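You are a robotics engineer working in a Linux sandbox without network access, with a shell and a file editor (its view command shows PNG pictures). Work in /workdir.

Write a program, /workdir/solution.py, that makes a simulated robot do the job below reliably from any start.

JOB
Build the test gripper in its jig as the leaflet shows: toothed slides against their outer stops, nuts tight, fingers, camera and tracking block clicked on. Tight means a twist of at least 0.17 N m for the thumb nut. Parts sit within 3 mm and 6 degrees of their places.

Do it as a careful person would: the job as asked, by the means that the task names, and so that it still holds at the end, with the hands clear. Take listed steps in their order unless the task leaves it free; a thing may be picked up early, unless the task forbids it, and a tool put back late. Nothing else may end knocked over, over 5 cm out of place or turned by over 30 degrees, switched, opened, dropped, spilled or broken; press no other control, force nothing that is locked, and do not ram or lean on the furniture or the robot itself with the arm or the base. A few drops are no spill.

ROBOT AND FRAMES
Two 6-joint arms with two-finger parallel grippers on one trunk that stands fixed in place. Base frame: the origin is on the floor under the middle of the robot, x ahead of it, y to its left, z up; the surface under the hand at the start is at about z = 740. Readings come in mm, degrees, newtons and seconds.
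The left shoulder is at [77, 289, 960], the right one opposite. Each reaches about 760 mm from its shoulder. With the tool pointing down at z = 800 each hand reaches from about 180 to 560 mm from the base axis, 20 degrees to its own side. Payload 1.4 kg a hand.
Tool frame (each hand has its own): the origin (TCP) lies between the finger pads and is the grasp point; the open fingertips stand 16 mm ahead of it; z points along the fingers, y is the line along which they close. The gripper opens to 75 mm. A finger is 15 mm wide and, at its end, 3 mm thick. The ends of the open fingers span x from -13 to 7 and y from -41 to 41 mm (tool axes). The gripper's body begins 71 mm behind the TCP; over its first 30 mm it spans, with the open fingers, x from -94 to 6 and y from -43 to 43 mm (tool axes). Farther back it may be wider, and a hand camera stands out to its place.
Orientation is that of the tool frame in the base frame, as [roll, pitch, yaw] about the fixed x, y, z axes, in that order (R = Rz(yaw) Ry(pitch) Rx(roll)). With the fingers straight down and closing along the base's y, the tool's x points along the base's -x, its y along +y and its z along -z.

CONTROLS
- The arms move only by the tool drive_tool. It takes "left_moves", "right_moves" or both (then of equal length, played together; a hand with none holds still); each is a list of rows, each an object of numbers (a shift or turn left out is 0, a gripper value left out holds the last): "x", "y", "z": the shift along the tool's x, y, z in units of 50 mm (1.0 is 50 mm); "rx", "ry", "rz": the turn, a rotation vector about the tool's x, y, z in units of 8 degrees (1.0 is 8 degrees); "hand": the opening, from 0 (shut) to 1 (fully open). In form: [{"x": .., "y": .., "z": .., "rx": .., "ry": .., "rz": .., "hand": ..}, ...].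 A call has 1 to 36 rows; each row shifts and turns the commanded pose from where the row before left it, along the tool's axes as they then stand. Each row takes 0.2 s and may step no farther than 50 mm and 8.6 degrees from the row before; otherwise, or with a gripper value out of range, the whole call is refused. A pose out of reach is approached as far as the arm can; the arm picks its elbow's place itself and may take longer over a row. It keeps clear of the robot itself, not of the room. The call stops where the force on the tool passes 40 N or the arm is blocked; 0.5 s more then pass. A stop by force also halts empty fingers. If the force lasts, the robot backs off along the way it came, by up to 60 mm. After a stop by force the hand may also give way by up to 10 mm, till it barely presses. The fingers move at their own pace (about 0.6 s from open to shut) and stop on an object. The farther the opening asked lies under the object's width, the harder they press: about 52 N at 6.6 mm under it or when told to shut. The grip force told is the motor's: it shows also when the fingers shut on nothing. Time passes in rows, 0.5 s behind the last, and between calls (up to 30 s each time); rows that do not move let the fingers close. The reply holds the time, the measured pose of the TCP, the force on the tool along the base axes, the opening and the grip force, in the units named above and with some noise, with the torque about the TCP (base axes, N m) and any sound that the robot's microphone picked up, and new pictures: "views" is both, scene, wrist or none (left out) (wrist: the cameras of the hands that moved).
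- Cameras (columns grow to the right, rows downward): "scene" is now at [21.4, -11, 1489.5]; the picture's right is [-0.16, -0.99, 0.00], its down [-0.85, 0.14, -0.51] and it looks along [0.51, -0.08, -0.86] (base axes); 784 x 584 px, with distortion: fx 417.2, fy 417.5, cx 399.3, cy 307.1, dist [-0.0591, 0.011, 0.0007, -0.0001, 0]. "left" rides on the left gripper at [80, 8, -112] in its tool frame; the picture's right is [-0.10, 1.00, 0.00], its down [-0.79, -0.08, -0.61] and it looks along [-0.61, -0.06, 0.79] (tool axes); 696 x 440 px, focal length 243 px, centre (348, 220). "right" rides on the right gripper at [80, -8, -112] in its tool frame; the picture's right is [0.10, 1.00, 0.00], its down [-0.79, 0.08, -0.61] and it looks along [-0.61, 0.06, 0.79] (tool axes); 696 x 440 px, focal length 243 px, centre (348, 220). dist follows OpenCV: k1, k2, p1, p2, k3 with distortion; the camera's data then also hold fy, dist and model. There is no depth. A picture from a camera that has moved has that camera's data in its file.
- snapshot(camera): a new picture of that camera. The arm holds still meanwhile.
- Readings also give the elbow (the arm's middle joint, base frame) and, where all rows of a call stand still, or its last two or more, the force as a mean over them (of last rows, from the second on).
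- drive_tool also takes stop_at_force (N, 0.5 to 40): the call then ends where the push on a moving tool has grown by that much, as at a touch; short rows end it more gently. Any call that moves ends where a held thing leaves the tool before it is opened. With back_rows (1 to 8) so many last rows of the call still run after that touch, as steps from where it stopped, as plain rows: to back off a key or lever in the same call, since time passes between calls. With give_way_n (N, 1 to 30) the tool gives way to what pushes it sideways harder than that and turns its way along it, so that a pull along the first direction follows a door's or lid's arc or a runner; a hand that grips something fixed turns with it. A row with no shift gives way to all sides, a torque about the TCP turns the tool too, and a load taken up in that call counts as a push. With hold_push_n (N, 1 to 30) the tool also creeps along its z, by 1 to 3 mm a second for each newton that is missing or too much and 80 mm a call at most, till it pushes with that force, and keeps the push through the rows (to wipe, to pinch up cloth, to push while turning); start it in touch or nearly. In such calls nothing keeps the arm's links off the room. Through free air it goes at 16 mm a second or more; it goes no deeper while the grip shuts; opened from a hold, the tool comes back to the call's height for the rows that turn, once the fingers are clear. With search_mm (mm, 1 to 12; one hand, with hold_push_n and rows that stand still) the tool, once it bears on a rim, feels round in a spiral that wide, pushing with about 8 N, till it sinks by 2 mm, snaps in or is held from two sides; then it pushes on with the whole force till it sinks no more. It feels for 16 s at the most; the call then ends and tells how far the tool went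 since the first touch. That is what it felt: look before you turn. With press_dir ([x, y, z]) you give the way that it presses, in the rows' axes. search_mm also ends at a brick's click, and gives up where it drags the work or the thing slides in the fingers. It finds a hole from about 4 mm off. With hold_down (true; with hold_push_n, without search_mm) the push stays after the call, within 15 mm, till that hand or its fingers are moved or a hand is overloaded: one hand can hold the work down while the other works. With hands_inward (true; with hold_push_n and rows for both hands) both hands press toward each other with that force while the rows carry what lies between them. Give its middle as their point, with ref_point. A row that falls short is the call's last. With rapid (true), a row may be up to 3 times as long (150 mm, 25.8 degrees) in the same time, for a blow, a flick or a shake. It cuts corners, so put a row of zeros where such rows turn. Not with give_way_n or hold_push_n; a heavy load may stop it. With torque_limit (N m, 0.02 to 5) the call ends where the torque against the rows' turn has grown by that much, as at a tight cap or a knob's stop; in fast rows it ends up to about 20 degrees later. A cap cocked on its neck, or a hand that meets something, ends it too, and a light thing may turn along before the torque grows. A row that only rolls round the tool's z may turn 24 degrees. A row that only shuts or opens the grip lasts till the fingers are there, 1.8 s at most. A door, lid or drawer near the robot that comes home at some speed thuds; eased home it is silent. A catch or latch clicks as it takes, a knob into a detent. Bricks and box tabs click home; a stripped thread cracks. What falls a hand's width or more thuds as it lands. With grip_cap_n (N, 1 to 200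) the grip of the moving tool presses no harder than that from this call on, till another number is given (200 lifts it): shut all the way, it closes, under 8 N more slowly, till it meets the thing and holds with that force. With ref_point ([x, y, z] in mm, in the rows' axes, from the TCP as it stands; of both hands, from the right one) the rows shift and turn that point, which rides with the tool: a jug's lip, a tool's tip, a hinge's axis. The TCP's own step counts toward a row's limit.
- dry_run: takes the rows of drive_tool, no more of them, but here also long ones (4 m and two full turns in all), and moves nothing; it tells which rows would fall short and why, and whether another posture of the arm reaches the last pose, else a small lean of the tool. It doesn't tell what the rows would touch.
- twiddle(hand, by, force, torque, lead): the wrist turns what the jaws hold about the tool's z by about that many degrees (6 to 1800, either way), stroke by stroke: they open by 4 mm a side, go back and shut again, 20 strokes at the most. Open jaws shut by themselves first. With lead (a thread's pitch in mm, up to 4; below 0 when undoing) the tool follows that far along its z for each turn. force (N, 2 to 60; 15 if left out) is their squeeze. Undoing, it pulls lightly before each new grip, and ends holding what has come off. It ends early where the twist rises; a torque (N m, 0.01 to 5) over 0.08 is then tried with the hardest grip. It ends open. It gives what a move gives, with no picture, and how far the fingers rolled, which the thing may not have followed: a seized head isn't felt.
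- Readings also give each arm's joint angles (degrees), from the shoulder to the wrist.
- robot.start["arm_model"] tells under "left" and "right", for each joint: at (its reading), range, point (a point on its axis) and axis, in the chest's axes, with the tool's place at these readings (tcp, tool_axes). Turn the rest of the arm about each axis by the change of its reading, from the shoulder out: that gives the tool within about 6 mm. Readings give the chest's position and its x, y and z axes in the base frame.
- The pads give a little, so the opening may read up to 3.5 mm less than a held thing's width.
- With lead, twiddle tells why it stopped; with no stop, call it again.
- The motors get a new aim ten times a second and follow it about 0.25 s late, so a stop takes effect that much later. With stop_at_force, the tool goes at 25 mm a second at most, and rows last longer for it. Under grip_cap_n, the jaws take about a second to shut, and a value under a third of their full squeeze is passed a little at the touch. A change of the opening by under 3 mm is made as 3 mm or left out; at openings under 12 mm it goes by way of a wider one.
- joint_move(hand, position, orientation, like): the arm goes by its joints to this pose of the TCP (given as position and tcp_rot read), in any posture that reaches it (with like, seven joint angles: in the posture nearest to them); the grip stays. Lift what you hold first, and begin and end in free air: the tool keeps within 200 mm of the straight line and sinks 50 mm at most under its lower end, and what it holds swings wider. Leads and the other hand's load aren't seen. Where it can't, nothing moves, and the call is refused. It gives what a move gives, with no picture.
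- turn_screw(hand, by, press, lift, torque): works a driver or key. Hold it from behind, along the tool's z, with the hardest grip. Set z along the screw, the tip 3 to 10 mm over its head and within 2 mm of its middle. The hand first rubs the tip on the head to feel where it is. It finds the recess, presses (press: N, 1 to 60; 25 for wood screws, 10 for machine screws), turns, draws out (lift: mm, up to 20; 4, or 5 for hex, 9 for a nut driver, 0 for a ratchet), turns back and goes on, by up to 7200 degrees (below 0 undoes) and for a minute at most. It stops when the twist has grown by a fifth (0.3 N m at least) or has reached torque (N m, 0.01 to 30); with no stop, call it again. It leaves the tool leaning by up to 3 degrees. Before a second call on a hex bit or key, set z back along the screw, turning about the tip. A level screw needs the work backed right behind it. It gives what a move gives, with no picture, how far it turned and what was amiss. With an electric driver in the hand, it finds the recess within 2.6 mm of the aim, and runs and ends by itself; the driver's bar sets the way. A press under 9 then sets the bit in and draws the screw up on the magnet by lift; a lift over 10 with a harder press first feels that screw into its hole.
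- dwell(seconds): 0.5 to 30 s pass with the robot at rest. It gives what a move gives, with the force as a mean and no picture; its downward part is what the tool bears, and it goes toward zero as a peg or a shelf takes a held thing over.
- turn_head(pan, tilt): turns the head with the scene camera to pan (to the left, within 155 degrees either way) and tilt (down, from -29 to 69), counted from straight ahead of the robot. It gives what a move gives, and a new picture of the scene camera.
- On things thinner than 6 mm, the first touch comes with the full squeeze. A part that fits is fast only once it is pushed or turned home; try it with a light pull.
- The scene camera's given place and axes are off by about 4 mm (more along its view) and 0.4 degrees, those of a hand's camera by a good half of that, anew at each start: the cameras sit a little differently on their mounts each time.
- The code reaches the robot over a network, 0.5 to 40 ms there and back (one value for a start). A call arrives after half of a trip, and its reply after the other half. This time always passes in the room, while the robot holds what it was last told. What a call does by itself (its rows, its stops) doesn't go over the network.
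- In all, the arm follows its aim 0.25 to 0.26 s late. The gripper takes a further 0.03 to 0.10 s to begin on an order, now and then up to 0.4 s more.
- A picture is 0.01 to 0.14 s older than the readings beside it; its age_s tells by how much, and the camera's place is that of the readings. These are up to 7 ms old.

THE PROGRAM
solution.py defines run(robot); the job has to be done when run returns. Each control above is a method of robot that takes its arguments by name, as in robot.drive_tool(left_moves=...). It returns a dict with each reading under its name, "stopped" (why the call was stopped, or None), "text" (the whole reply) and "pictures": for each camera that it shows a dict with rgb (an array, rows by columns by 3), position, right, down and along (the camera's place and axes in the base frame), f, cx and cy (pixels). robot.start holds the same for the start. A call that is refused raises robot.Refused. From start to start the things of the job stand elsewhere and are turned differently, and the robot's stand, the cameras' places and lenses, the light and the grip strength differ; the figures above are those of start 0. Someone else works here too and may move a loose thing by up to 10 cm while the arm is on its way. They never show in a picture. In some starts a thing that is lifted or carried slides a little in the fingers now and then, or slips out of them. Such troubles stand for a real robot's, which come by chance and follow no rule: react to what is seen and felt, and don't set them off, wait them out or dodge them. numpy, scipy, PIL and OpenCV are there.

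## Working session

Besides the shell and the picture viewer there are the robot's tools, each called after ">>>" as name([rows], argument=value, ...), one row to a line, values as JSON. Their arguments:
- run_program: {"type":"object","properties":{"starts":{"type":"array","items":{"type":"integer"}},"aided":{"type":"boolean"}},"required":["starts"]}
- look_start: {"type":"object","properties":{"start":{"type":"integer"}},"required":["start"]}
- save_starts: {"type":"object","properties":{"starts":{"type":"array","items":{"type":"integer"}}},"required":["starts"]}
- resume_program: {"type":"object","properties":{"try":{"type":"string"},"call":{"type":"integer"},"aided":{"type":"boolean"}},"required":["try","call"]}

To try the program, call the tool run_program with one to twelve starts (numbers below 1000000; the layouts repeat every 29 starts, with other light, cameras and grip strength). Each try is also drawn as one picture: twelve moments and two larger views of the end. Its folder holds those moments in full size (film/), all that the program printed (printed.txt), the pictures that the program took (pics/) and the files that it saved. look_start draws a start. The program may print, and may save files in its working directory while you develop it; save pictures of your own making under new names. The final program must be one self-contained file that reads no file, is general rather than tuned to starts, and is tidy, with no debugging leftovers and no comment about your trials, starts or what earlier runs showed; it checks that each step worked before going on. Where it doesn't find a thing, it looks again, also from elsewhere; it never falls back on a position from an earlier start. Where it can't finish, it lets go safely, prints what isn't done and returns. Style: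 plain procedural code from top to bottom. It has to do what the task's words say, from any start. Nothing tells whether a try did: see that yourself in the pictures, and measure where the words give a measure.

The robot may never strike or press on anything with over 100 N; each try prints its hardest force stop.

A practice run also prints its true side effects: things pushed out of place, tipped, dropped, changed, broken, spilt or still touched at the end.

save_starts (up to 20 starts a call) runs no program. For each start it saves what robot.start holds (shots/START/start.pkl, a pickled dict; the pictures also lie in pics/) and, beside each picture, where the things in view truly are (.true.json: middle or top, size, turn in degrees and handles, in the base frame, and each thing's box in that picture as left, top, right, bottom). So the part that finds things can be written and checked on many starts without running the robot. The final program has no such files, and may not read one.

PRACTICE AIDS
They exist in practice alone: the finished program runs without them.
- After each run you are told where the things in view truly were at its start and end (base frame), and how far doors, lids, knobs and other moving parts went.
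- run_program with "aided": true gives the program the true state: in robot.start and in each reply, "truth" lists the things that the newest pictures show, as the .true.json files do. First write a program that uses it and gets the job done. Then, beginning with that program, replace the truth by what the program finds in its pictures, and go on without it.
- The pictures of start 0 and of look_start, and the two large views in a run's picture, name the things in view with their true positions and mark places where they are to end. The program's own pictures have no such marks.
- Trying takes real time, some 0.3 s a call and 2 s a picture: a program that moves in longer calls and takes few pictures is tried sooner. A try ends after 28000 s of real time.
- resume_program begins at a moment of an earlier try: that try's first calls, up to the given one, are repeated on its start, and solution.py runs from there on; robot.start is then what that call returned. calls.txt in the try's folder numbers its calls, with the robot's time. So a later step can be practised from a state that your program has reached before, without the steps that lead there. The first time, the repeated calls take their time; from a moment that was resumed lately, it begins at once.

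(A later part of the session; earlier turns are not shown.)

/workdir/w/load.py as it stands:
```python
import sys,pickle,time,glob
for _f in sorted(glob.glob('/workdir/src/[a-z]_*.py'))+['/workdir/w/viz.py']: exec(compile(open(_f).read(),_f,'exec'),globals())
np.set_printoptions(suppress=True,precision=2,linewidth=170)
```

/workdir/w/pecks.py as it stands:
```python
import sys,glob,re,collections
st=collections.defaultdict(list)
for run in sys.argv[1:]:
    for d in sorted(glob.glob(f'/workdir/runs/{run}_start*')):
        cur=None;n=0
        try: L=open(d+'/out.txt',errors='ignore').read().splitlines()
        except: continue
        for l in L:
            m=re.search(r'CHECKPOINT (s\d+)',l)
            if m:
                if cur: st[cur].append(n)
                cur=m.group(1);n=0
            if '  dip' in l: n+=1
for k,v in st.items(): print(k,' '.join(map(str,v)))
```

>>> run_program(starts=[87,88,89,90,91,92,93,94,95,96,97,98])

```text
start 87: the program ran to its end; ended at 1842 s after 974 calls; force stops 0; side effects: none; picture: runs/060_start87/film.png
truly, at the start (base frame, mm): servo motor middle [341.0, -209.0, 766.0], turned 135.0 degrees; driver card middle [615.0, -264.0, 762.0], turned -90.0 degrees; guide deck middle [688.0, 214.0, 752.0], turned -138.0 degrees; brass pinion middle [502.0, 133.0, 749.0], turned -148.0 degrees; toothed slide middle [422.0, -191.0, 753.0], turned 32.0 degrees; toothed slide middle [359.0, -365.0, 753.0], turned -116.0 degrees; slotted cover middle [396.0, 163.0, 748.0], turned 18.0 degrees; rubber fingertip middle [346.0, -150.0, 749.0], turned -43.0 degrees; rubber fingertip middle [670.0, -91.0, 749.0], turned -125.0 degrees; thumb nut middle [460.0, -68.0, 748.0], turned -145.0 degrees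; gripper finger middle [545.0, -303.0, 748.0], turned -102.0 degrees; thumb nut middle [387.0, -92.0, 748.0], turned 98.0 degrees; gripper finger middle [538.0, -441.0, 748.0], turned 98.0 degrees; wrist camera middle [475.0, -410.0, 752.0], turned 175.0 degrees; tracking block middle [491.0, 211.0, 752.0], turned 39.0 degrees; tennis ball middle [389.0, 310.0, 777.0], turned -92.0 degrees
truly, at the end (base frame, mm): guide deck middle [544.0, -70.0, 786.0], turned -90.0 degrees; brass pinion middle [544.0, -71.0, 800.0], turned 179.0 degrees; toothed slide middle [552.0, -54.0, 804.0], turned 90.0 degrees; slotted cover middle [544.0, -70.0, 807.0], turned -90.0 degrees; rubber fingertip middle [544.0, -42.0, 853.0], turned 91.0 degrees; rubber fingertip middle [544.0, -100.0, 853.0], turned -90.0 degrees; thumb nut middle [583.0, -70.0, 812.0], turned 163.0 degrees; gripper finger middle [545.0, -107.0, 832.0], turned -90.0 degrees; thumb nut middle [507.0, -71.0, 812.0], turned 87.0 degrees; gripper finger middle [544.0, -35.0, 832.0], turned 91.0 degrees; wrist camera middle [545.0, -141.0, 789.0], turned -90.0 degrees; tracking block middle [545.0, -1.0, 786.0], turned -90.0 degrees; tennis ball middle [389.0, 310.0, 777.0], turned -92.0 degrees; small grey dish middle [389.0, 310.0, 750.0], turned -92.0 degrees

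start 88: the program ran to its end; ended at 1603 s after 871 calls; force stops 0; side effects: none; picture: runs/060_start88/film.png
truly, at the start (base frame, mm): servo motor middle [469.0, 337.0, 766.0], turned 31.0 degrees; driver card middle [565.0, -164.0, 762.0], turned -90.0 degrees; guide deck middle [630.0, 304.0, 752.0], turned -179.0 degrees; brass pinion middle [438.0, 280.0, 749.0], turned -162.0 degrees; toothed slide middle [308.0, -115.0, 753.0], turned 87.0 degrees; toothed slide middle [389.0, -154.0, 753.0], turned -72.0 degrees; slotted cover middle [636.0, 80.0, 748.0], turned 60.0 degrees; rubber fingertip middle [327.0, -257.0, 749.0], turned 153.0 degrees; rubber fingertip middle [435.0, -248.0, 749.0], turned 61.0 degrees; thumb nut middle [325.0, 151.0, 748.0], turned 24.0 degrees; gripper finger middle [655.0, -189.0, 748.0], turned -105.0 degrees; thumb nut middle [297.0, -32.0, 748.0], turned 36.0 degrees; gripper finger middle [603.0, -277.0, 751.0], turned 89.0 degrees; wrist camera middle [495.0, -158.0, 752.0], turned 62.0 degrees; tracking block middle [439.0, 457.0, 752.0], turned -127.0 degrees; gripper housing middle [495.0, 30.0, 779.0], turned -90.0 degrees
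truly, at the end (base frame, mm): guide deck middle [494.0, 30.0, 786.0], turned 90.0 degrees; brass pinion middle [494.0, 30.0, 800.0], turned 180.0 degrees; toothed slide middle [502.0, 47.0, 804.0], turned 90.0 degrees; toothed slide middle [487.0, 13.0, 804.0], turned -90.0 degrees; slotted cover middle [494.0, 30.0, 807.0], turned 90.0 degrees; rubber fingertip middle [495.0, 1.0, 853.0], turned -90.0 degrees; rubber fingertip middle [495.0, 60.0, 853.0], turned 91.0 degrees; thumb nut middle [533.0, 30.0, 812.0], turned -7.0 degrees; gripper finger middle [495.0, -6.0, 832.0], turned -90.0 degrees; thumb nut middle [457.0, 30.0, 812.0], turned -27.0 degrees; gripper finger middle [495.0, 66.0, 832.0], turned 91.0 degrees; wrist camera middle [495.0, -40.0, 789.0], turned -90.0 degrees; tracking block middle [495.0, 100.0, 786.0], turned -90.0 degrees; tennis ball middle [547.0, 480.0, 777.0], turned -121.0 degrees; small grey dish middle [547.0, 480.0, 750.0], turned -121.0 degrees

start 89: the program ran to its end; ended at 1616 s after 865 calls; force stops 0; side effects: none; picture: runs/060_start89/film.png
truly, at the start (base frame, mm): servo motor middle [365.0, 228.0, 766.0], turned 83.0 degrees; driver card middle [615.0, -264.0, 762.0], turned -90.0 degrees; guide deck middle [408.0, 48.0, 752.0], turned 68.0 degrees; brass pinion middle [417.0, 338.0, 749.0], turned 13.0 degrees; toothed slide middle [496.0, -272.0, 753.0], turned 32.0 degrees; toothed slide middle [527.0, -416.0, 753.0], turned 123.0 degrees; slotted cover middle [619.0, 89.0, 748.0], turned 177.0 degrees; rubber fingertip middle [415.0, -243.0, 749.0], turned -100.0 degrees; rubber fingertip middle [424.0, -130.0, 749.0], turned -11.0 degrees; thumb nut middle [461.0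, -173.0, 748.0], turned -161.0 degrees; gripper finger middle [599.0, -358.0, 753.0], turned 131.0 degrees; thumb nut middle [344.0, -147.0, 748.0], turned 63.0 degrees; gripper finger middle [639.0, -411.0, 751.0], turned -86.0 degrees; wrist camera middle [453.0, -332.0, 752.0], turned 14.0 degrees; tracking block middle [364.0, 171.0, 752.0], turned 165.0 degrees; gripper housing middle [545.0, -70.0, 779.0], turned -90.0 degrees
truly, at the end (base frame, mm): guide deck middle [544.0, -71.0, 786.0], turned 90.0 degrees; brass pinion middle [545.0, -71.0, 800.0], turned 90.0 degrees; toothed slide middle [553.0, -54.0, 804.0], turned 90.0 degrees; slotted cover middle [544.0, -71.0, 807.0], turned 90.0 degrees; rubber fingertip middle [545.0, -100.0, 853.0], turned 90.0 degrees; rubber fingertip middle [545.0, -42.0, 853.0], turned -89.0 degrees; thumb nut middle [583.0, -71.0, 812.0], turned -125.0 degrees; gripper finger middle [545.0, -35.0, 832.0], turned 91.0 degrees; thumb nut middle [507.0, -71.0, 812.0], turned -165.0 degrees; gripper finger middle [545.0, -107.0, 832.0], turned -90.0 degrees; wrist camera middle [545.0, -141.0, 789.0], turned -90.0 degrees; tracking block middle [545.0, -1.0, 786.0], turned -91.0 degrees; tennis ball middle [535.0, 351.0, 777.0], turned -71.0 degrees; small grey dish middle [535.0, 351.0, 750.0], turned -71.0 degrees

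start 90: the program ran to its end; ended at 1538 s after 832 calls; force stops 0; side effects: none; picture: runs/060_start90/film.png
truly, at the start (base frame, mm): servo motor middle [417.0, 111.0, 766.0], turned -140.0 degrees; driver card middle [565.0, -214.0, 762.0], turned -90.0 degrees; guide deck middle [627.0, 260.0, 752.0], turned -88.0 degrees; brass pinion middle [381.0, 397.0, 749.0], turned 154.0 degrees; toothed slide middle [344.0, -213.0, 753.0], turned -127.0 degrees; toothed slide middle [476.0, -385.0, 753.0], turned 127.0 degrees; slotted cover middle [657.0, 12.0, 748.0], turned -166.0 degrees; rubber fingertip middle [303.0, -356.0, 749.0], turned 104.0 degrees; rubber fingertip middle [504.0, -179.0, 749.0], turned 42.0 degrees; thumb nut middle [357.0, -26.0, 748.0], turned 100.0 degrees; gripper finger middle [631.0, -277.0, 748.0], turned -140.0 degrees; thumb nut middle [404.0, -126.0, 748.0], turned 81.0 degrees; gripper finger middle [631.0, -385.0, 748.0], turned -155.0 degrees; wrist camera middle [412.0, -317.0, 752.0], turned -179.0 degrees; tracking block middle [396.0, 51.0, 752.0], turned -112.0 degrees; gripper housing middle [495.0, -20.0, 779.0], turned -90.0 degrees
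truly, at the end (base frame, mm): guide deck middle [494.0, -20.0, 786.0], turned -90.0 degrees; brass pinion middle [494.0, -20.0, 800.0], turned 91.0 degrees; toothed slide middle [502.0, -3.0, 804.0], turned 90.0 degrees; slotted cover middle [494.0, -20.0, 807.0], turned -90.0 degrees; rubber fingertip middle [494.0, -50.0, 853.0], turned 90.0 degrees; rubber fingertip middle [494.0, 9.0, 853.0], turned 90.0 degrees; thumb nut middle [457.0, -20.0, 812.0], turned 77.0 degrees; gripper finger middle [494.0, -57.0, 832.0], turned -90.0 degrees; thumb nut middle [533.0, -20.0, 812.0], turned 10.0 degrees; gripper finger middle [494.0, 16.0, 832.0], turned 90.0 degrees; wrist camera middle [495.0, -90.0, 789.0], turned -90.0 degrees; tracking block middle [495.0, 50.0, 786.0], turned -91.0 degrees; tennis ball middle [491.0, 393.0, 777.0], turned -86.0 degrees; small grey dish middle [491.0, 393.0, 750.0], turned -86.0 degrees

start 91: the program ran to its end; ended at 1647 s after 894 calls; force stops 0; side effects: none; picture: runs/060_start91/film.png
truly, at the start (base frame, mm): servo motor middle [398.0, 325.0, 766.0], turned 130.0 degrees; driver card middle [565.0, -214.0, 762.0], turned -90.0 degrees; guide deck middle [390.0, 194.0, 752.0], turned 175.0 degrees; brass pinion middle [398.0, 17.0, 749.0], turned -144.0 degrees; toothed slide middle [317.0, -224.0, 753.0], turned -52.0 degrees; toothed slide middle [363.0, -319.0, 753.0], turned -130.0 degrees; slotted cover middle [585.0, 319.0, 748.0], turned -101.0 degrees; rubber fingertip middle [356.0, -60.0, 749.0], turned -71.0 degrees; rubber fingertip middle [487.0, -145.0, 749.0], turned 166.0 degrees; thumb nut middle [402.0, 84.0, 748.0], turned -171.0 degrees; gripper finger middle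 [650.0, -240.0, 748.0], turned -37.0 degrees; thumb nut middle [386.0, -109.0, 748.0], turned 133.0 degrees; gripper finger middle [645.0, -349.0, 748.0], turned -144.0 degrees; wrist camera middle [457.0, -285.0, 752.0], turned 100.0 degrees; tracking block middle [490.0, 186.0, 752.0], turned -5.0 degrees; gripper housing middle [495.0, -20.0, 779.0], turned -90.0 degrees
truly, at the end (base frame, mm): guide deck middle [495.0, -20.0, 786.0], turned 90.0 degrees; brass pinion middle [495.0, -20.0, 800.0], turned -179.0 degrees; toothed slide middle [503.0, -4.0, 804.0], turned 90.0 degrees; slotted cover middle [495.0, -20.0, 807.0], turned -90.0 degrees; rubber fingertip middle [495.0, 8.0, 853.0], turned -90.0 degrees; rubber fingertip middle [495.0, -50.0, 853.0], turned 90.0 degrees; thumb nut middle [533.0, -21.0, 812.0], turned 100.0 degrees; gripper finger middle [495.0, 15.0, 832.0], turned 90.0 degrees; thumb nut middle [457.0, -21.0, 812.0], turned 96.0 degrees; gripper finger middle [495.0, -57.0, 832.0], turned -90.0 degrees; wrist camera middle [495.0, -91.0, 789.0], turned -90.0 degrees; tracking block middle [495.0, 49.0, 786.0], turned -91.0 degrees; tennis ball middle [441.0, 434.0, 777.0], turned -67.0 degrees; small grey dish middle [441.0, 434.0, 750.0], turned -67.0 degrees

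start 92: the program ran to its end; ended at 1692 s after 928 calls; force stops 1, the hardest at 40 N; side effects: none; picture: runs/060_start92/film.png
truly, at the start (base frame, mm): servo motor middle [357.0, 282.0, 766.0], turned 46.0 degrees; driver card middle [615.0, -164.0, 762.0], turned -90.0 degrees; guide deck middle [397.0, 137.0, 752.0], turned -97.0 degrees; brass pinion middle [529.0, 306.0, 749.0], turned 125.0 degrees; toothed slide middle [465.0, -190.0, 753.0], turned -30.0 degrees; toothed slide middle [458.0, -352.0, 753.0], turned -41.0 degrees; slotted cover middle [698.0, 6.0, 748.0], turned 87.0 degrees; rubber fingertip middle [681.0, -160.0, 749.0], turned 62.0 degrees; rubber fingertip middle [441.0, -127.0, 749.0], turned 42.0 degrees; thumb nut middle [327.0, 43.0, 748.0], turned 162.0 degrees; gripper finger middle [600.0, -241.0, 753.0], turned 3.0 degrees; thumb nut middle [434.0, -5.0, 748.0], turned -15.0 degrees; gripper finger middle [660.0, -387.0, 748.0], turned 82.0 degrees; wrist camera middle [397.0, -272.0, 752.0], turned -157.0 degrees; tracking block middle [484.0, 163.0, 752.0], turned -60.0 degrees; gripper housing middle [545.0, 30.0, 779.0], turned -90.0 degrees
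truly, at the end (base frame, mm): guide deck middle [545.0, 30.0, 786.0], turned -90.0 degrees; brass pinion middle [545.0, 30.0, 800.0], turned 89.0 degrees; toothed slide middle [553.0, 46.0, 804.0], turned 89.0 degrees; slotted cover middle [545.0, 30.0, 807.0], turned 90.0 degrees; rubber fingertip middle [544.0, 1.0, 853.0], turned 91.0 degrees; rubber fingertip middle [545.0, 59.0, 853.0], turned 89.0 degrees; thumb nut middle [507.0, 30.0, 812.0], turned 43.0 degrees; gripper finger middle [544.0, -6.0, 832.0], turned -89.0 degrees; thumb nut middle [583.0, 30.0, 812.0], turned -44.0 degrees; gripper finger middle [545.0, 65.0, 832.0], turned 89.0 degrees; wrist camera middle [545.0, -40.0, 789.0], turned -90.0 degrees; tracking block middle [545.0, 100.0, 786.0], turned -91.0 degrees; tennis ball middle [484.0, 417.0, 777.0], turned -83.0 degrees; small grey dish middle [484.0, 417.0, 750.0], turned -83.0 degrees

start 93: the program ran to its end; ended at 1729 s after 916 calls; force stops 0; side effects: none; picture: runs/060_start93/film.png
truly, at the start (base frame, mm): servo motor middle [397.0, 122.0, 766.0], turned 85.0 degrees; driver card middle [565.0, -114.0, 762.0], turned -90.0 degrees; guide deck middle [413.0, 247.0, 752.0], turned -102.0 degrees; brass pinion middle [306.0, 351.0, 749.0], turned -136.0 degrees; toothed slide middle [397.0, -82.0, 753.0], turned -166.0 degrees; toothed slide middle [338.0, -234.0, 753.0], turned -70.0 degrees; slotted cover middle [621.0, 284.0, 748.0], turned -112.0 degrees; rubber fingertip middle [405.0, -8.0, 749.0], turned 139.0 degrees; rubber fingertip middle [678.0, -4.0, 749.0], turned 52.0 degrees; thumb nut middle [325.0, 71.0, 748.0], turned -33.0 degrees; gripper finger middle [612.0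, -47.0, 748.0], turned 29.0 degrees; thumb nut middle [360.0, 4.0, 748.0], turned -65.0 degrees; gripper finger middle [497.0, -307.0, 748.0], turned -31.0 degrees; wrist camera middle [315.0, -162.0, 752.0], turned 61.0 degrees; tracking block middle [589.0, 94.0, 752.0], turned -157.0 degrees; tennis ball middle [416.0, 400.0, 777.0], turned -63.0 degrees
truly, at the end (base frame, mm): guide deck middle [495.0, 79.0, 786.0], turned -90.0 degrees; slotted cover middle [495.0, 79.0, 807.0], turned -90.0 degrees; rubber fingertip middle [495.0, 108.0, 853.0], turned 89.0 degrees; rubber fingertip middle [495.0, 50.0, 853.0], turned -93.0 degrees; thumb nut middle [457.0, 80.0, 812.0], turned -137.0 degrees; gripper finger middle [494.0, 43.0, 832.0], turned -93.0 degrees; thumb nut middle [533.0, 79.0, 812.0], turned 166.0 degrees; gripper finger middle [495.0, 115.0, 832.0], turned 89.0 degrees; wrist camera middle [494.0, 10.0, 789.0], turned -90.0 degrees; tracking block middle [495.0, 150.0, 786.0], turned -90.0 degrees; tennis ball middle [416.0, 400.0, 777.0], turned -63.0 degrees; small grey dish middle [416.0, 400.0, 750.0], turned -63.0 degrees

start 94: the program ran to its end; ended at 1668 s after 873 calls; force stops 0; side effects: none; picture: runs/060_start94/film.png
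truly, at the start (base frame, mm): servo motor middle [410.0, 266.0, 766.0], turned 144.0 degrees; driver card middle [565.0, -114.0, 762.0], turned -90.0 degrees; guide deck middle [614.0, 108.0, 752.0], turned -178.0 degrees; brass pinion middle [301.0, 342.0, 749.0], turned -109.0 degrees; toothed slide middle [316.0, -185.0, 753.0], turned 109.0 degrees; toothed slide middle [480.0, -221.0, 753.0], turned 143.0 degrees; slotted cover middle [566.0, 319.0, 748.0], turned 152.0 degrees; rubber fingertip middle [564.0, -302.0, 749.0], turned -49.0 degrees; rubber fingertip middle [398.0, 120.0, 749.0], turned -105.0 degrees; thumb nut middle [351.0, 216.0, 748.0], turned 121.0 degrees; gripper finger middle [584.0, -193.0, 753.0], turned -138.0 degrees; thumb nut middle [309.0, 21.0, 748.0], turned 144.0 degrees; gripper finger middle [443.0, -293.0, 748.0], turned -127.0 degrees; wrist camera middle [384.0, -175.0, 752.0], turned -144.0 degrees; tracking block middle [471.0, 278.0, 752.0], turned -2.0 degrees; tennis ball middle [452.0, 521.0, 777.0], turned -75.0 degrees
truly, at the end (base frame, mm): guide deck middle [494.0, 80.0, 786.0], turned 90.0 degrees; brass pinion middle [494.0, 80.0, 800.0], turned -91.0 degrees; toothed slide middle [503.0, 96.0, 804.0], turned 90.0 degrees; toothed slide middle [486.0, 63.0, 804.0], turned -90.0 degrees; slotted cover middle [495.0, 80.0, 807.0], turned 90.0 degrees; rubber fingertip middle [494.0, 52.0, 853.0], turned -91.0 degrees; rubber fingertip middle [495.0, 108.0, 853.0], turned -90.0 degrees; thumb nut middle [533.0, 80.0, 812.0], turned -47.0 degrees; gripper finger middle [494.0, 44.0, 832.0], turned -90.0 degrees; thumb nut middle [457.0, 80.0, 812.0], turned 46.0 degrees; gripper finger middle [495.0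, 115.0, 832.0], turned 89.0 degrees; wrist camera middle [495.0, 10.0, 789.0], turned -90.0 degrees; tracking block middle [495.0, 150.0, 786.0], turned -90.0 degrees; tennis ball middle [452.0, 521.0, 777.0], turned -75.0 degrees; small grey dish middle [452.0, 521.0, 750.0], turned -75.0 degrees

start 95: the program ran to its end; ended at 1696 s after 888 calls; force stops 0; side effects: none; picture: runs/060_start95/film.png
truly, at the start (base frame, mm): servo motor middle [370.0, 241.0, 766.0], turned 81.0 degrees; driver card middle [615.0, -264.0, 762.0], turned -90.0 degrees; guide deck middle [531.0, 114.0, 752.0], turned -86.0 degrees; brass pinion middle [402.0, 157.0, 749.0], turned 71.0 degrees; toothed slide middle [431.0, -208.0, 753.0], turned -172.0 degrees; toothed slide middle [382.0, -346.0, 753.0], turned -107.0 degrees; slotted cover middle [730.0, 170.0, 748.0], turned -58.0 degrees; rubber fingertip middle [564.0, -218.0, 749.0], turned 97.0 degrees; rubber fingertip middle [435.0, -25.0, 749.0], turned 175.0 degrees; thumb nut middle [391.0, 99.0, 748.0], turned -108.0 degrees; gripper finger middle [607.0, -298.0, 753.0], turned 116.0 degrees; thumb nut middle [439.0, -72.0, 748.0], turned 70.0 degrees; gripper finger middle [566.0, -385.0, 748.0], turned 3.0 degrees; wrist camera middle [456.0, -360.0, 752.0], turned 77.0 degrees; tracking block middle [517.0, 215.0, 752.0], turned -19.0 degrees; tennis ball middle [505.0, 379.0, 777.0], turned -113.0 degrees
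truly, at the end (base frame, mm): guide deck middle [544.0, -70.0, 786.0], turned -90.0 degrees; brass pinion middle [545.0, -70.0, 800.0], turned 1.0 degrees; toothed slide middle [552.0, -53.0, 804.0], turned 90.0 degrees; slotted cover middle [544.0, -70.0, 807.0], turned 90.0 degrees; rubber fingertip middle [545.0, -99.0, 853.0], turned 89.0 degrees; rubber fingertip middle [544.0, -41.0, 853.0], turned 90.0 degrees; thumb nut middle [507.0, -70.0, 812.0], turned 178.0 degrees; gripper finger middle [545.0, -106.0, 832.0], turned -91.0 degrees; thumb nut middle [583.0, -70.0, 812.0], turned 93.0 degrees; gripper finger middle [544.0, -34.0, 832.0], turned 90.0 degrees; wrist camera middle [545.0, -140.0, 789.0], turned -90.0 degrees; tracking block middle [545.0, 0.0, 786.0], turned -89.0 degrees; tennis ball middle [505.0, 379.0, 777.0], turned -113.0 degrees; small grey dish middle [505.0, 379.0, 750.0], turned -113.0 degrees

start 96: the program ran to its end; ended at 1509 s after 827 calls; force stops 0; side effects: none; picture: runs/060_start96/film.png
truly, at the start (base frame, mm): servo motor middle [438.0, -235.0, 766.0], turned -25.0 degrees; driver card middle [565.0, -264.0, 762.0], turned -90.0 degrees; guide deck middle [469.0, 96.0, 752.0], turned -86.0 degrees; brass pinion middle [328.0, -101.0, 749.0], turned 42.0 degrees; toothed slide middle [367.0, -304.0, 753.0], turned 114.0 degrees; toothed slide middle [284.0, -337.0, 753.0], turned 54.0 degrees; slotted cover middle [650.0, 74.0, 748.0], turned 18.0 degrees; rubber fingertip middle [386.0, -374.0, 749.0], turned 65.0 degrees; rubber fingertip middle [435.0, -183.0, 749.0], turned 39.0 degrees; thumb nut middle [382.0, 128.0, 748.0], turned -71.0 degrees; gripper finger middle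 [448.0, -323.0, 748.0], turned 170.0 degrees; thumb nut middle [398.0, -102.0, 748.0], turned -69.0 degrees; gripper finger middle [676.0, -265.0, 748.0], turned -106.0 degrees; wrist camera middle [370.0, -222.0, 752.0], turned -119.0 degrees; tracking block middle [376.0, 182.0, 752.0], turned 79.0 degrees; tennis ball middle [378.0, 360.0, 777.0], turned -70.0 degrees
truly, at the end (base frame, mm): guide deck middle [495.0, -70.0, 786.0], turned -90.0 degrees; brass pinion middle [494.0, -71.0, 800.0], turned 90.0 degrees; toothed slide middle [503.0, -53.0, 804.0], turned 90.0 degrees; slotted cover middle [495.0, -70.0, 807.0], turned -90.0 degrees; rubber fingertip middle [495.0, -41.0, 853.0], turned 90.0 degrees; rubber fingertip middle [494.0, -100.0, 853.0], turned 89.0 degrees; thumb nut middle [457.0, -70.0, 812.0], turned 173.0 degrees; gripper finger middle [495.0, -34.0, 832.0], turned 90.0 degrees; thumb nut middle [533.0, -70.0, 812.0], turned -151.0 degrees; gripper finger middle [494.0, -107.0, 832.0], turned -90.0 degrees; wrist camera middle [495.0, -140.0, 789.0], turned -90.0 degrees; tracking block middle [495.0, 0.0, 786.0], turned -90.0 degrees; tennis ball middle [378.0, 360.0, 777.0], turned -70.0 degrees; small grey dish middle [378.0, 360.0, 750.0], turned -70.0 degrees

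start 97: the program ran to its end; ended at 1639 s after 872 calls; force stops 0; side effects: none; picture: runs/060_start97/film.png
truly, at the start (base frame, mm): servo motor middle [332.0, 286.0, 766.0], turned 13.0 degrees; driver card middle [565.0, -114.0, 762.0], turned -90.0 degrees; guide deck middle [551.0, 296.0, 752.0], turned -26.0 degrees; brass pinion middle [398.0, 63.0, 749.0], turned -139.0 degrees; toothed slide middle [300.0, -21.0, 753.0], turned -74.0 degrees; toothed slide middle [459.0, -97.0, 753.0], turned -63.0 degrees; slotted cover middle [624.0, 87.0, 748.0], turned -160.0 degrees; rubber fingertip middle [645.0, -220.0, 749.0], turned -176.0 degrees; rubber fingertip middle [297.0, -271.0, 749.0], turned 131.0 degrees; thumb nut middle [364.0, 128.0, 748.0], turned 131.0 degrees; gripper finger middle [587.0, -207.0, 753.0], turned 27.0 degrees; thumb nut middle [403.0, -50.0, 748.0], turned -7.0 degrees; gripper finger middle [452.0, -291.0, 748.0], turned 25.0 degrees; wrist camera middle [435.0, -224.0, 752.0], turned 100.0 degrees; tracking block middle [558.0, 447.0, 752.0], turned -149.0 degrees; gripper housing middle [495.0, 80.0, 779.0], turned -90.0 degrees
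truly, at the end (base frame, mm): guide deck middle [494.0, 80.0, 786.0], turned -90.0 degrees; brass pinion middle [495.0, 80.0, 800.0], turned -180.0 degrees; toothed slide middle [503.0, 96.0, 804.0], turned 90.0 degrees; toothed slide middle [486.0, 63.0, 804.0], turned -89.0 degrees; slotted cover middle [495.0, 80.0, 807.0], turned -90.0 degrees; rubber fingertip middle [495.0, 51.0, 853.0], turned -89.0 degrees; rubber fingertip middle [495.0, 108.0, 853.0], turned -90.0 degrees; thumb nut middle [457.0, 80.0, 812.0], turned -74.0 degrees; gripper finger middle [495.0, 44.0, 832.0], turned -89.0 degrees; thumb nut middle [533.0, 80.0, 812.0], turned -151.0 degrees; gripper finger middle [495.0, 115.0, 832.0], turned 90.0 degrees; wrist camera middle [495.0, 10.0, 789.0], turned -90.0 degrees; tracking block middle [495.0, 150.0, 786.0], turned -90.0 degrees; tennis ball middle [372.0, 497.0, 777.0], turned -56.0 degrees; small grey dish middle [372.0, 497.0, 750.0], turned -56.0 degrees

start 98: the program ran to its end; ended at 1563 s after 861 calls; force stops 0; side effects: none; picture: runs/060_start98/film.png
truly, at the start (base frame, mm): servo motor middle [414.0, 273.0, 766.0], turned -104.0 degrees; driver card middle [565.0, -214.0, 762.0], turned -90.0 degrees; guide deck middle [335.0, 138.0, 752.0], turned -1.0 degrees; brass pinion middle [348.0, 280.0, 749.0], turned 106.0 degrees; toothed slide middle [377.0, -131.0, 753.0], turned -156.0 degrees; toothed slide middle [351.0, -249.0, 753.0], turned -67.0 degrees; slotted cover middle [553.0, 193.0, 748.0], turned -125.0 degrees; rubber fingertip middle [402.0, -218.0, 749.0], turned -5.0 degrees; rubber fingertip middle [661.0, -173.0, 749.0], turned -158.0 degrees; thumb nut middle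 [344.0, -8.0, 748.0], turned 50.0 degrees; gripper finger middle [490.0, -205.0, 748.0], turned 157.0 degrees; thumb nut middle [313.0, -67.0, 748.0], turned -89.0 degrees; gripper finger middle [609.0, -419.0, 748.0], turned -7.0 degrees; wrist camera middle [461.0, -314.0, 752.0], turned -72.0 degrees; tracking block middle [445.0, 198.0, 752.0], turned -135.0 degrees; gripper housing middle [495.0, -20.0, 779.0], turned -90.0 degrees
truly, at the end (base frame, mm): guide deck middle [495.0, -21.0, 786.0], turned 90.0 degrees; brass pinion middle [495.0, -21.0, 800.0], turned -180.0 degrees; toothed slide middle [503.0, -4.0, 804.0], turned 89.0 degrees; slotted cover middle [495.0, -21.0, 807.0], turned -90.0 degrees; rubber fingertip middle [495.0, 8.0, 853.0], turned -91.0 degrees; rubber fingertip middle [495.0, -50.0, 853.0], turned -91.0 degrees; thumb nut middle [457.0, -21.0, 812.0], turned 39.0 degrees; gripper finger middle [495.0, 15.0, 832.0], turned 89.0 degrees; thumb nut middle [533.0, -21.0, 812.0], turned 132.0 degrees; gripper finger middle [495.0, -57.0, 832.0], turned -91.0 degrees; wrist camera middle [495.0, -91.0, 789.0], turned -90.0 degrees; tracking block middle [495.0, 49.0, 786.0], turned -90.0 degrees; tennis ball middle [584.0, 431.0, 777.0], turned -61.0 degrees; small grey dish middle [584.0, 431.0, 750.0], turned -61.0 degrees
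```

```bash
cd /workdir; ./tr 060 140 | grep -v 'slide True' ; python3 w/pecks.py 060; grep -a 'nudged 1.8' runs/060_*/out.txt | cut -c1-130
```

```text
== 060_start87
s15 [973 t1838] The gripper is built.
== 060_start88
s15 [870 t1598] The gripper is built.
== 060_start89
s15 [864 t1612] The gripper is built.
== 060_start90
s15 [831 t1533] The gripper is built.
== 060_start91
s15 [893 t1642] The gripper is built.
== 060_start92
s15 [927 t1687] The gripper is built.
== 060_start93
s3 [154 t279] the pinion is not where it was.
s14 [860 t1620] the tip is not where it was.
s15 [915 t1724] The gripper is built.
== 060_start94
s2 [110 t228] the deck is not where it was.
s4 [179 t340] the jaws did not get round the slide.
s11 [717 t1396] the jaws did not close on the finger as planned.
s15 [872 t1663] The gripper is built.
== 060_start95
s6 [222 t395] the jaws did not close on the cover as planned.
s6 [236 t427] the jaws did not close on the cover as planned.
s15 [887 t1691] The gripper is built.
== 060_start96
s15 [826 t1505] The gripper is built.
== 060_start97
s7 [265 t445] the nut has turned in the jaws, and its tilt can't be told from above.
s15 [871 t1634] The gripper is built.
== 060_start98
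s0 [73 t164] the left arm was stopped: stopped in row 4 (left hand): the held thing left the tool
s15 [860 t1558] The gripper is built.
s0 1 1 1 1 1 1 1 1 1 1 1 1
s1 1 1 1 1 1 1 1 1 1 1 1 1
s2 1 1 1 1 1 1 1 1 1 1 1 1
s3 1 1 1 1 1 1 1 1 1 1 1 1
s4 1 1 1 1 1 1 1 2 1 1 1 1
s5 1 1 2 1 1 1 1 1 1 1 1 1
s6 1 1 1 1 1 1 1 1 1 1 1 1
s7 1 1 1 1 1 1 1 1 1 1 1 1
s8 1 1 1 1 1 1 1 1 1 6 1 1
s9 1 1 1 1 2 1 1 1 1 1 1 1
s10 1 1 1 1 1 1 1 1 1 1 1 2
s11 1 1 1 1 1 1 1 1 1 1 1 1
s12 1 1 1 1 1 1 1 1 1 1 1 1
s13 1 1 1 1 1 3 1 1 1 1 1 1
s14 1 1 1 1 1 1 1 1 1 1 1 1
runs/060_start87/out.txt:[926 t1758 r1619]   nudged 1.8 [-0.12 -1.17  3.26 -0.18 -0.53 -0.02]
runs/060_start89/out.txt:[839 t1563 r1430]   nudged 1.8 [-0.13 -1.73  4.71 -0.14 -1.09 -0.06]
runs/060_start92/out.txt:[916 t1663 r1495]   nudged 1.8 [-0.34  1.    1.15  0.15  0.39  0.02]
runs/060_start93/out.txt:[802 t1513 r1383]   nudged 1.8 [0.6  1.27 0.3  0.28 0.47 0.71]
runs/060_start93/out.txt:[889 t1670 r1507]   nudged 1.8 [-1.89  0.28  0.8  -0.36 -0.16 -0.15]
```

```bash
cd /workdir; f() { sed -E 's/ t[0-9]+ r[0-9]+\]/]/; s/ +/ /g' | cut -c1-${1:-170}; }; grep -a -B6 -A4 'TEXT stopped' runs/060_start92/out.txt | f 230; echo; awk '/CHECKPOINT s6 /,/CHECKPOINT s7 /' runs/060_start95/out.txt | grep -v ' look ' | f | head -24; echo;  awk '/CHECKPOINT s4 /,/CHECKPOINT s5 /' runs/060_start94/out.txt | f | head -16; awk '/CHECKPOINT s11 /,/CHECKPOINT s12 /' runs/060_start94/out.txt | grep -v ' look '| f | head -16
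```

```text
[849] left fingertip plan left seat cost 41.2 w 14 32 32 grip [ 0. 0. 10.] tcp [-0. 8.3 21.37] lean 30 q [ 31. 43. 73. 33. 105. 29.]
[852] look left hous53 jig55 rack68 deck76 cove74 fing79 came61 tip79 
[854] look left hous65 jig48 rack64 deck77 came71 tip81 
[854] at grasp: miss [ 1.97 -0.05 -2.02 -0.3 0.13 -0.25] lag [ 0.07 -0.63 0.48 0.32 0.31 0.25]
[856] look left hous59 jig47 rack62 deck82 came78 tip77 
[856] at grasp: miss [-1.2 -0.15 0.59 -0.23 0.05 0.02] lag [ 0.18 -0.4 0. 0.65 0.4 0.29]
[857] TEXT stopped in row 1 (left hand): the force on the tool passed its limit at 40 N (the readings are from after the stop); the commanded pose is now the measured one ['stopped in row 1 (left hand): the force on the tool passe
[859] width 12.9 14 57.8
[861] look left tip!20 fing74 came72 cove75 deck84 hous67 jig48 rack59 [4.85, 4.98] 
[861] in hand False [ -0.03 7.82 -11.46 1.44 0.04 0. ] [0.35 0.7 0.65 1.04 1.06 1.06]
[864] look left tip!27 nut80 fing68 fing66 cove66 bloc75 deck68 hous54 nut81 came74 jig?39 rack65 [7.62, 7.63] 

[211] CHECKPOINT s6 call 211
[213] seated? True [ 239. -186.02 -60.01 0.16 -0.14 31.92]
[213] cover plan left seat cost 53.7 w 22.7 40.7 40.7 grip [ 0. 0. 15.] tcp [ 5.84 10.12 22.85] lean 50 q [39. 46. 88. -9. 95. 11.]
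[218] at grasp: miss [-2.05 0.29 0.49 0.15 -0.36 -0.01] lag [ 0.15 -0.39 -0.01 -0.15 0.25 0.2 ]
[220] at grasp: miss [-1.34 0.13 -0.74 -0.04 -0.04 -0.25] lag [ 0.13 -0.45 -0.02 -0.08 0.27 0.34]
[221] width 0.0 22.7 33.5
[222] 
[222] PRINT Trouble: the jaws did not close on the cover as planned.
[227] recognise [761. 170. 750.] 4487 [1] -> ('cover', array([0., 0., 1.])) 1.2
[227] seated? None [ 233.34 -219.61 -60.24 0.2 -0.14 18.85]
[227] cover plan left SLANT cost 36.7 w 22.7 40.7 None grip [ 0. 0. 15.] tcp [ 6.17 10.68 21.8 ] lean 55 q [10. 77. 46. -3. 88. 4.]
[232] at grasp: miss [-0.97 -1.15 -0.38 0.01 -0.59 0.25] lag [-0.21 -0.59 0.71 -0.78 -0.36 -0.37]
[234] at grasp: miss [ 0.3 -1.29 0.18 0.04 -0.01 -0.24] lag [-0.17 -0.51 0.6 -0.78 -0.3 -0.21]
[235] width 0.0 22.7 33.6
[236] 
[236] PRINT Trouble: the jaws did not close on the cover as planned.
[241] recognise [773. 165. 750.] 3996 [1] -> ('cover', array([0., 0., 1.])) 1.2
[241] seated? None [ 226.9 -236.32 -60.3 0.38 -0.09 4.46]
[241] RAKE cover [781.94 156.98 747.5 ] left [-43.47 11.65 0. ] [ 14.59 81.5 41.32 2.23 90.78 -98.33]
[251] recognise [739. 175. 750.] 4006 [1] -> ('cover', array([0., 0., 1.])) 1.6
[253] recognise [502. 388. 750.] 7504 [1 3] -> None 3.1
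[253] cover plan left SLANT cost 17.1 w 22.7 40.7 None grip [ 0. 0. 15.] tcp [-0. 12.33 21.8 ] lean 55 q [ 13. 72. 55. -5. 102. 14.]
[258] at grasp: miss [-2.62 1.18 -0.33 -0.06 -0.7 -0.47] lag [ 0.08 -0.6 0.54 -0.29 0.25 0.34]
[260] at grasp: miss [-1.26 -1.12 -0.06 0.1 -0.2 0.18] lag [ 0.13 -0.56 0.4 -0.3 0.27 0.23]

[166] CHECKPOINT s4 call 166
[168] look scene 
[168] seated? True [-333.22 37.01 -51.51 -0.01 -0.15 53.22]
[168] left slide plan left seat cost 36.0 w 9.9 27.9 27.9 grip [ 0. 0. 23.] tcp [ 5.17 -0. 32.82] lean 20 q [ 20. 50. 68. 58. 70. -67.]
[171] look left rack65 slid80 slid76 came55 
[173] look left rack73 slid75 slid66 came58 
[173] at grasp: miss [ 1.4 -0.56 -0.62 0.09 0.34 -0.04] lag [-0.16 -0.73 0.41 0.1 -0.41 -0.19]
[175] look left rack67 slid77 slid67 came57 
[175] at grasp: miss [ 1.81 0.08 1.89 -0.13 0.17 0.15] lag [-0.15 -0.61 0.48 0.07 -0.35 -0.27]
[177] look left rack75 slid78 slid71 came59 
[177] at grasp: miss [-1.77 0.13 -1.35 -0.08 -0.01 0.18] lag [-0.1 -0.54 0.02 0.45 -0.28 -0.37]
[179] look left rack65 slid74 slid68 came53 
[179] at grasp: miss [ 2.75 0.86 1.18 -0.11 0.26 -0.3 ] lag [-0.17 -0.55 0.32 0.32 -0.25 -0.27]
[179] 
[179] PRINT Trouble: the jaws did not get round the slide.
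[182] look scene 
[706] CHECKPOINT s11 call 706
[708] left finger plan right seat cost 53.8 w 8.1 26.1 26.1 grip [-9. 0. 44.] tcp [-9. 12.87 49.7 ] lean 60 q [ 54. 51. 76. 9. 134. 38.]
[713] at grasp: miss [-0.96 1.43 -0.01 -0.46 0.01 -0.47] lag [ 0.21 -0.41 0.16 0.19 0.18 0.49]
[715] at grasp: miss [ 0.57 0.13 0.55 -0.12 0.1 -0.35] lag [ 0.16 -0.32 -0.01 0.34 0.27 0.31]
[716] width 10.9 8.1 54.2
[717] 
[717] PRINT Trouble: the jaws did not close on the finger as planned.
[720] left finger plan right regrasp cost 63.5 w 8.1 26.1 26.1 grip [-9. 3. 44.] tcp [-9. 10.46 52.22] lean 50 q [22. 59. 84. 47. 39. 79.]
[725] at grasp: miss [ 1.76 -2.4 0.76 0.2 0.45 -0.38] lag [ 0.23 -0.3 -0.04 0.35 0.32 0.33]
[727] at grasp: miss [ 1.57 -2.26 0.4 -0.01 0.13 0.05] lag [ 0.11 -0.3 0.27 0.08 0.24 0.25]
[729] at grasp: miss [ 0.33 0.19 -0.48 0.15 0.09 -0.07] lag [ 0.18 -0.29 0.15 0.35 0.26 0.31]
[730] width 7.0 8.1 54.0
[732] in hand True [-0.19 -0.29 -0.55 -0.31 0.11 -0.31] [0.38 0.44 0.56 0.57 0.49 0.86]
[739] set down True [ 1.19 0.42 -0.55 -0.29 -0.17 -0.21]
[739] left finger plan left seat cost 29.7 w 16.0 34.0 34.0 grip [-9. 0. 44.] tcp [-8.3 0. 48.21] lean 30 q [ 9. 47. 78. 53. 60. 101.]
[745] at grasp: miss [-0.13 -1.34 -0.59 -0.02 0.23 -0.04] lag [ 0.19 -0.57 0.03 0.19 -0.39 0.39]
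```

```bash
cd /workdir; f() { sed -E 's/ t[0-9]+ r[0-9]+\]/]/; s/ +/ /g' | cut -c1-${1:-170}; }; grep -a 'TEXT stopped' runs/060_start92/out.txt | cut -c220-700; awk '/^\[864 /,/CHECKPOINT s14 /' runs/060_start92/out.txt | f 120| head -40; grep -a -B2 -A7 'TEXT stopped' runs/058_start55/out.txt | f 140; sed -n 855,861p runs/060_start92/calls.txt | cut -c1-200
```

```text
e force on the tool passed its limit at 40 N (the readings are from after the stop); the commanded pose is now the measured one']
[864] look left tip!27 nut80 fing68 fing66 cove66 bloc75 deck68 hous54 nut81 came74 jig?39 rack65 [7.62, 7.63] 
[866] look left hous49 jig45 rack66 deck69 cove66 fing75 fing68 came73 bloc73 tip!32 nut81 nut80 [7.79, 7.76] 
[866] hover [0. 0.] [ 0.33 0.2 20.1 -0. -0.21 -0.08] [-0.28 -0.16 -0.36 0.3 -0.27 -0.23]
[868] SLID tip [-0.78 -0.18 3.52 -0.43 0.97 0.29] 0.31 0.48
[868] look left hous51 jig46 rack67 deck67 cove69 fing76 fing69 came73 bloc73 tip48 nut82 nut79 
[868] dip [-1.85 -0.61 18.77 -0.99 0.97 0.19]
[870] look left hous49 jig45 rack67 deck69 cove70 fing74 fing69 came73 bloc75 tip54 nut80 nut79 
[870] nudged 1 [-2.23 -1.09 18.81 -1.62 1.29 0.62]
[872] look left hous49 jig46 rack68 deck71 cove67 fing77 fing69 came75 bloc75 tip49 nut81 nut80 
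[872] hover [0. 0.] [ 1.01 1.78 18.29 0.17 0.16 0.08] [-0.23 -0.25 -0.07 0.2 -0.25 -0.27]
[874] look left tip51 nut79 fing72 fing67 cove68 deck67 bloc75 hous50 nut78 came73 jig?44 rack65 [7.84, 7.89] 
[874] hover [0. 0.] [-1.35 0.06 22.85 -0.08 0.54 0.12] [-0.18 -0.26 -0.4 0.5 -0.27 -0.16]
[876] look left tip52 nut81 fing71 fing69 cove68 bloc73 deck67 hous48 nut80 came75 jig?44 rack66 [7.86, 7.92] 
[876] hover [0. 0.] [ 0.59 0.36 20.64 -0.29 0.36 0.01] [-0.18 -0.55 0.07 0.16 -0.23 -0.28]
[878] look left hous47 jig?41 rack57 deck67 cove67 fing71 fing68 came70 bloc76 tip53 nut80 nut79 [7.78, 7.77] 
[878] dip [ 0.01 -1.29 18.54 -0.62 0.5 0.16]
[880] look left tip52 nut80 fing75 fing65 cove69 deck69 bloc76 hous49 nut81 came71 jig45 rack67 [7.98, 8.0] 
[880] nudged 1 [ 0.36 -1.41 18.13 -1.06 0.51 0.24]
[882] look left hous51 jig52 rack66 deck67 cove69 fing74 fing69 came74 bloc74 tip54 nut81 nut81 
[882] hover [-1.5 0.1] [ 0.62 1.41 18.26 0.17 0.05 0.24] [-0.18 -0.39 -0.1 0.29 -0.22 -0.16]
[884] SLID tip [ 0.16 -2.3 -1.49 -5.17 0.15 -0.28] 0.53 0.68
[884] look left hous49 jig49 rack61 deck68 cove70 fing75 fing70 came75 bloc76 tip68 nut79 nut81 
[884] dip [ 0.65 -1.32 15.81 -5.45 -0.23 0.03]
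[886] look left hous53 jig59 rack67 deck70 cove66 fing58 fing70 came73 bloc74 tip72 nut80 nut80 
[886] nudged 1 [ 0.87 0.89 5.59 -4.98 -0.32 0.01]
[888] look left hous52 jig61 rack67 deck69 cove69 fing60 fing70 came75 bloc77 tip75 nut80 nut80 
[888] pushed 0 [ 0.46 -1.11 4.93 -1.3 -0.65 0.21] [-2.3 0.7 1.5]
[890] look left hous56 jig62 rack67 deck67 cove68 fing66 fing69 came74 bloc74 tip77 nut81 nut81 
[890] pushed 6 [ 0.59 -0.02 0.11 -0.77 -0.06 0.21] [0.1 0.1 1.7]
[893] look left hous54 jig63 rack68 deck65 cove66 fing59 fing72 came76 bloc76 tip88 nut81 nut78 
[893] seated? True [ 0.14 0.12 -0.07 -0.83 -0.65 -0.48]
[893] PRINT The left fingertip is in place.
[893] CHECKPOINT s14 call 893
[755] look left tip75 tip81 nut81 fing53 cove55 bloc64 deck71 hous46 jig66 [5.8, 5.93] 
[755] at grasp: miss [-0.45 1.36 0.34 -0.11 0.04 -0.18] lag [-0.1 -0.63 0.24 -0.12 -0.25 -0.18]
[756] TEXT stopped in row 2 (left hand): the force on the tool passed its limit at 40 N (the readings are from after the stop); the commande
[758] width 20.4 22 55.6
[760] look left hous45 jig60 deck56 cove56 fing57 bloc63 tip83 tip80 nut79 nut67 
[760] in hand True [-0.74 0.02 -7.77 0.05 -1.07 0.21] [0.3 0.34 0.67 1.05 0.86 0.9 ]
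[763] look left hous67 jig?33 rack58 cove53 fing?49 fing62 came46 bloc72 tip74 nut54 nut77 [6.53, 6.46] 
[765] look left hous62 jig?36 rack58 cove53 fing?44 fing64 came47 bloc73 tip81 nut55 nut81 [6.6, 6.53] 
[765] hover [0. 0.] [ 0.2 -0.58 20.41 0.2 0.17 0.56] [-0.13 -0.32 -0.06 -0.1 -0.35 -0.27]
[767] look left hous61 jig?36 rack61 cove53 fing65 fing65 came48 bloc74 tip79 nut56 nut80 [6.79, 6.77] 
855 1576.5 s drive_tool
856 1576.5 s snapshot
857 1577.6 s drive_tool
858 1578.3 s joint_move
859 1579.4 s drive_tool
860 1581.4 s drive_tool
861 1581.4 s snapshot
```

```bash
cd /workdir; python3 w/v.py 60_92 tcp 45 856 861 864 && echo ok
```

```text
ok
```

View /workdir/w/a.png

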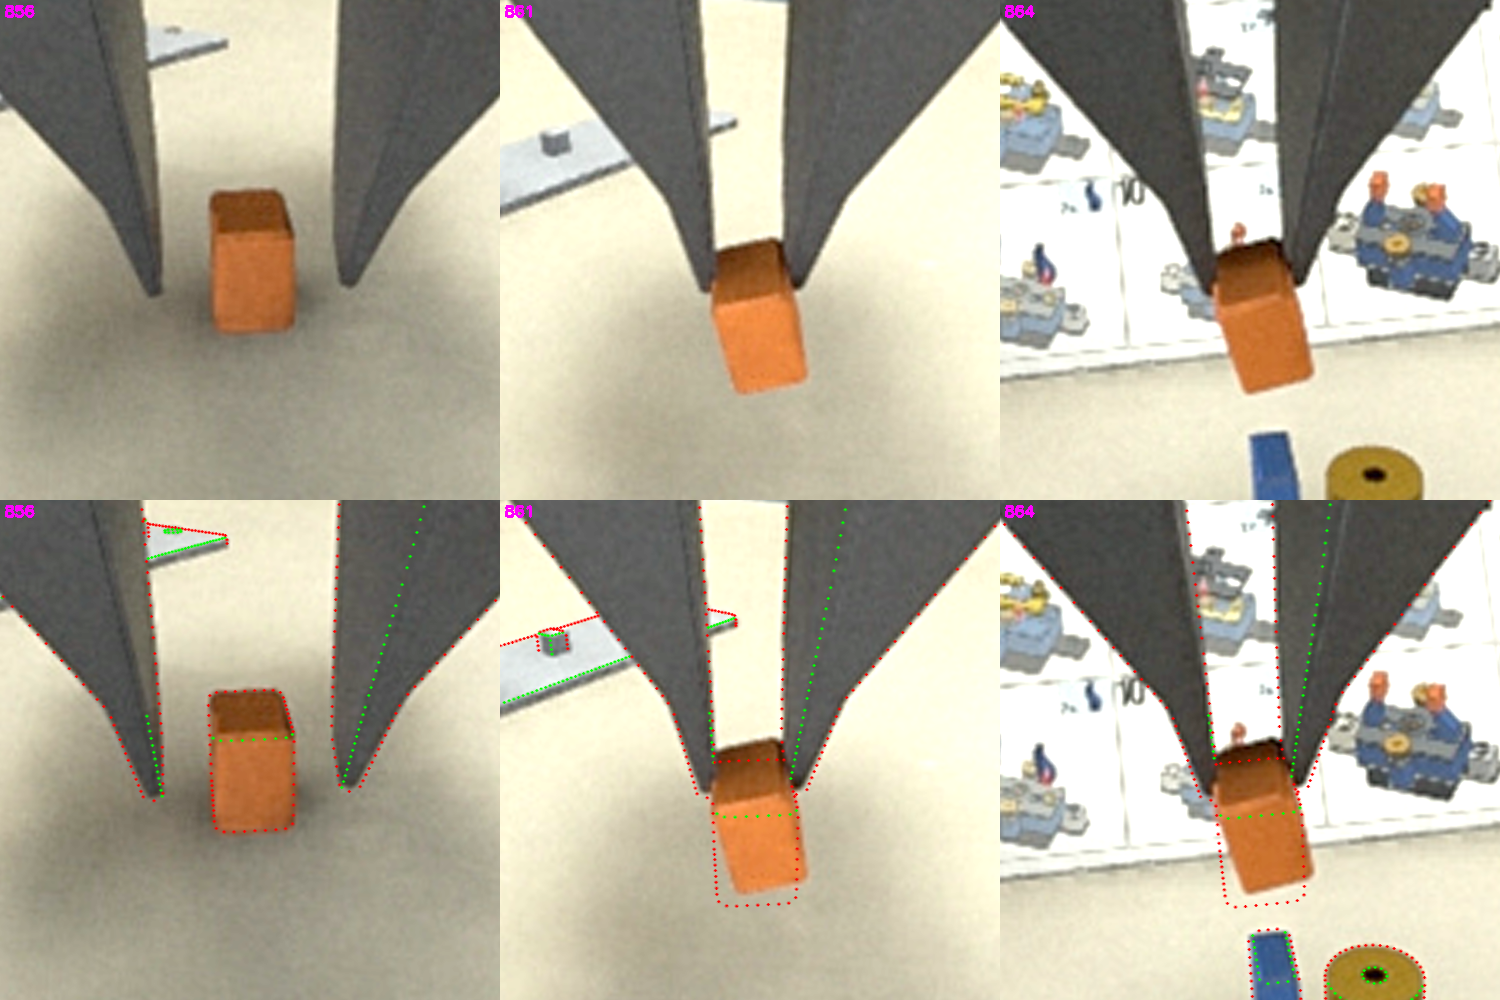

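```bash
cd /workdir; grep -a 'in hand \(False\|None\)' runs/05[03578]_*/out.txt runs/060_*/out.txt | sed -E 's/ t[0-9]+ r[0-9]+\]/]/; s/ +/ /g; s/runs\///; s/.out.txt//' | cut -c1-100; grep -ac 'in hand True' runs/05[03578]_*/out.txt runs/060_*/out.txt | awk -F: '{s+=$2} END{print s}'
```

```text
053_start30:[612] in hand None [-0.17 -0.02 -0.87 0. -0.21 -0. ] [0.85 0.38 0.59 1.06 1.55 1.06]
057_start0:[1119] in hand None [-0.69 -0. 1.6 -0. 0.15 0.02] [1.19 0.35 0.45 1.06 1.09 1.07]
057_start3:[790] in hand None [0. 0.65 0.61 0.75 0. 0.01] [0.38 0.63 0.57 1.36 1.06 1.06]
057_start4:[298] in hand None [-0.47 1.13 -0. -0.01 0.01 0.55] [0.55 0.76 0.63 1.06 1.06 1.04]
057_start4:[1112] in hand False [-0. -0.5 0.36 -0.19 -0.01 0.01] [0.35 0.5 0.42 1.28 1.06 1.06]
058_start60:[1041] in hand None [ 0.01 0.15 -0.56 0.35 -0.02 0.02] [0.35 0.52 0.44 1.02 1.06 1.06]
060_start89:[220] in hand None [-2.46 0.04 -0.95 0.06 0.29 -0.08] [0.69 0.55 0.78 1.06 1.02 1.05]
060_start92:[861] in hand False [ -0.03 7.82 -11.46 1.44 0.04 0. ] [0.35 0.7 0.65 1.04 1.06 1.06]
1290
```

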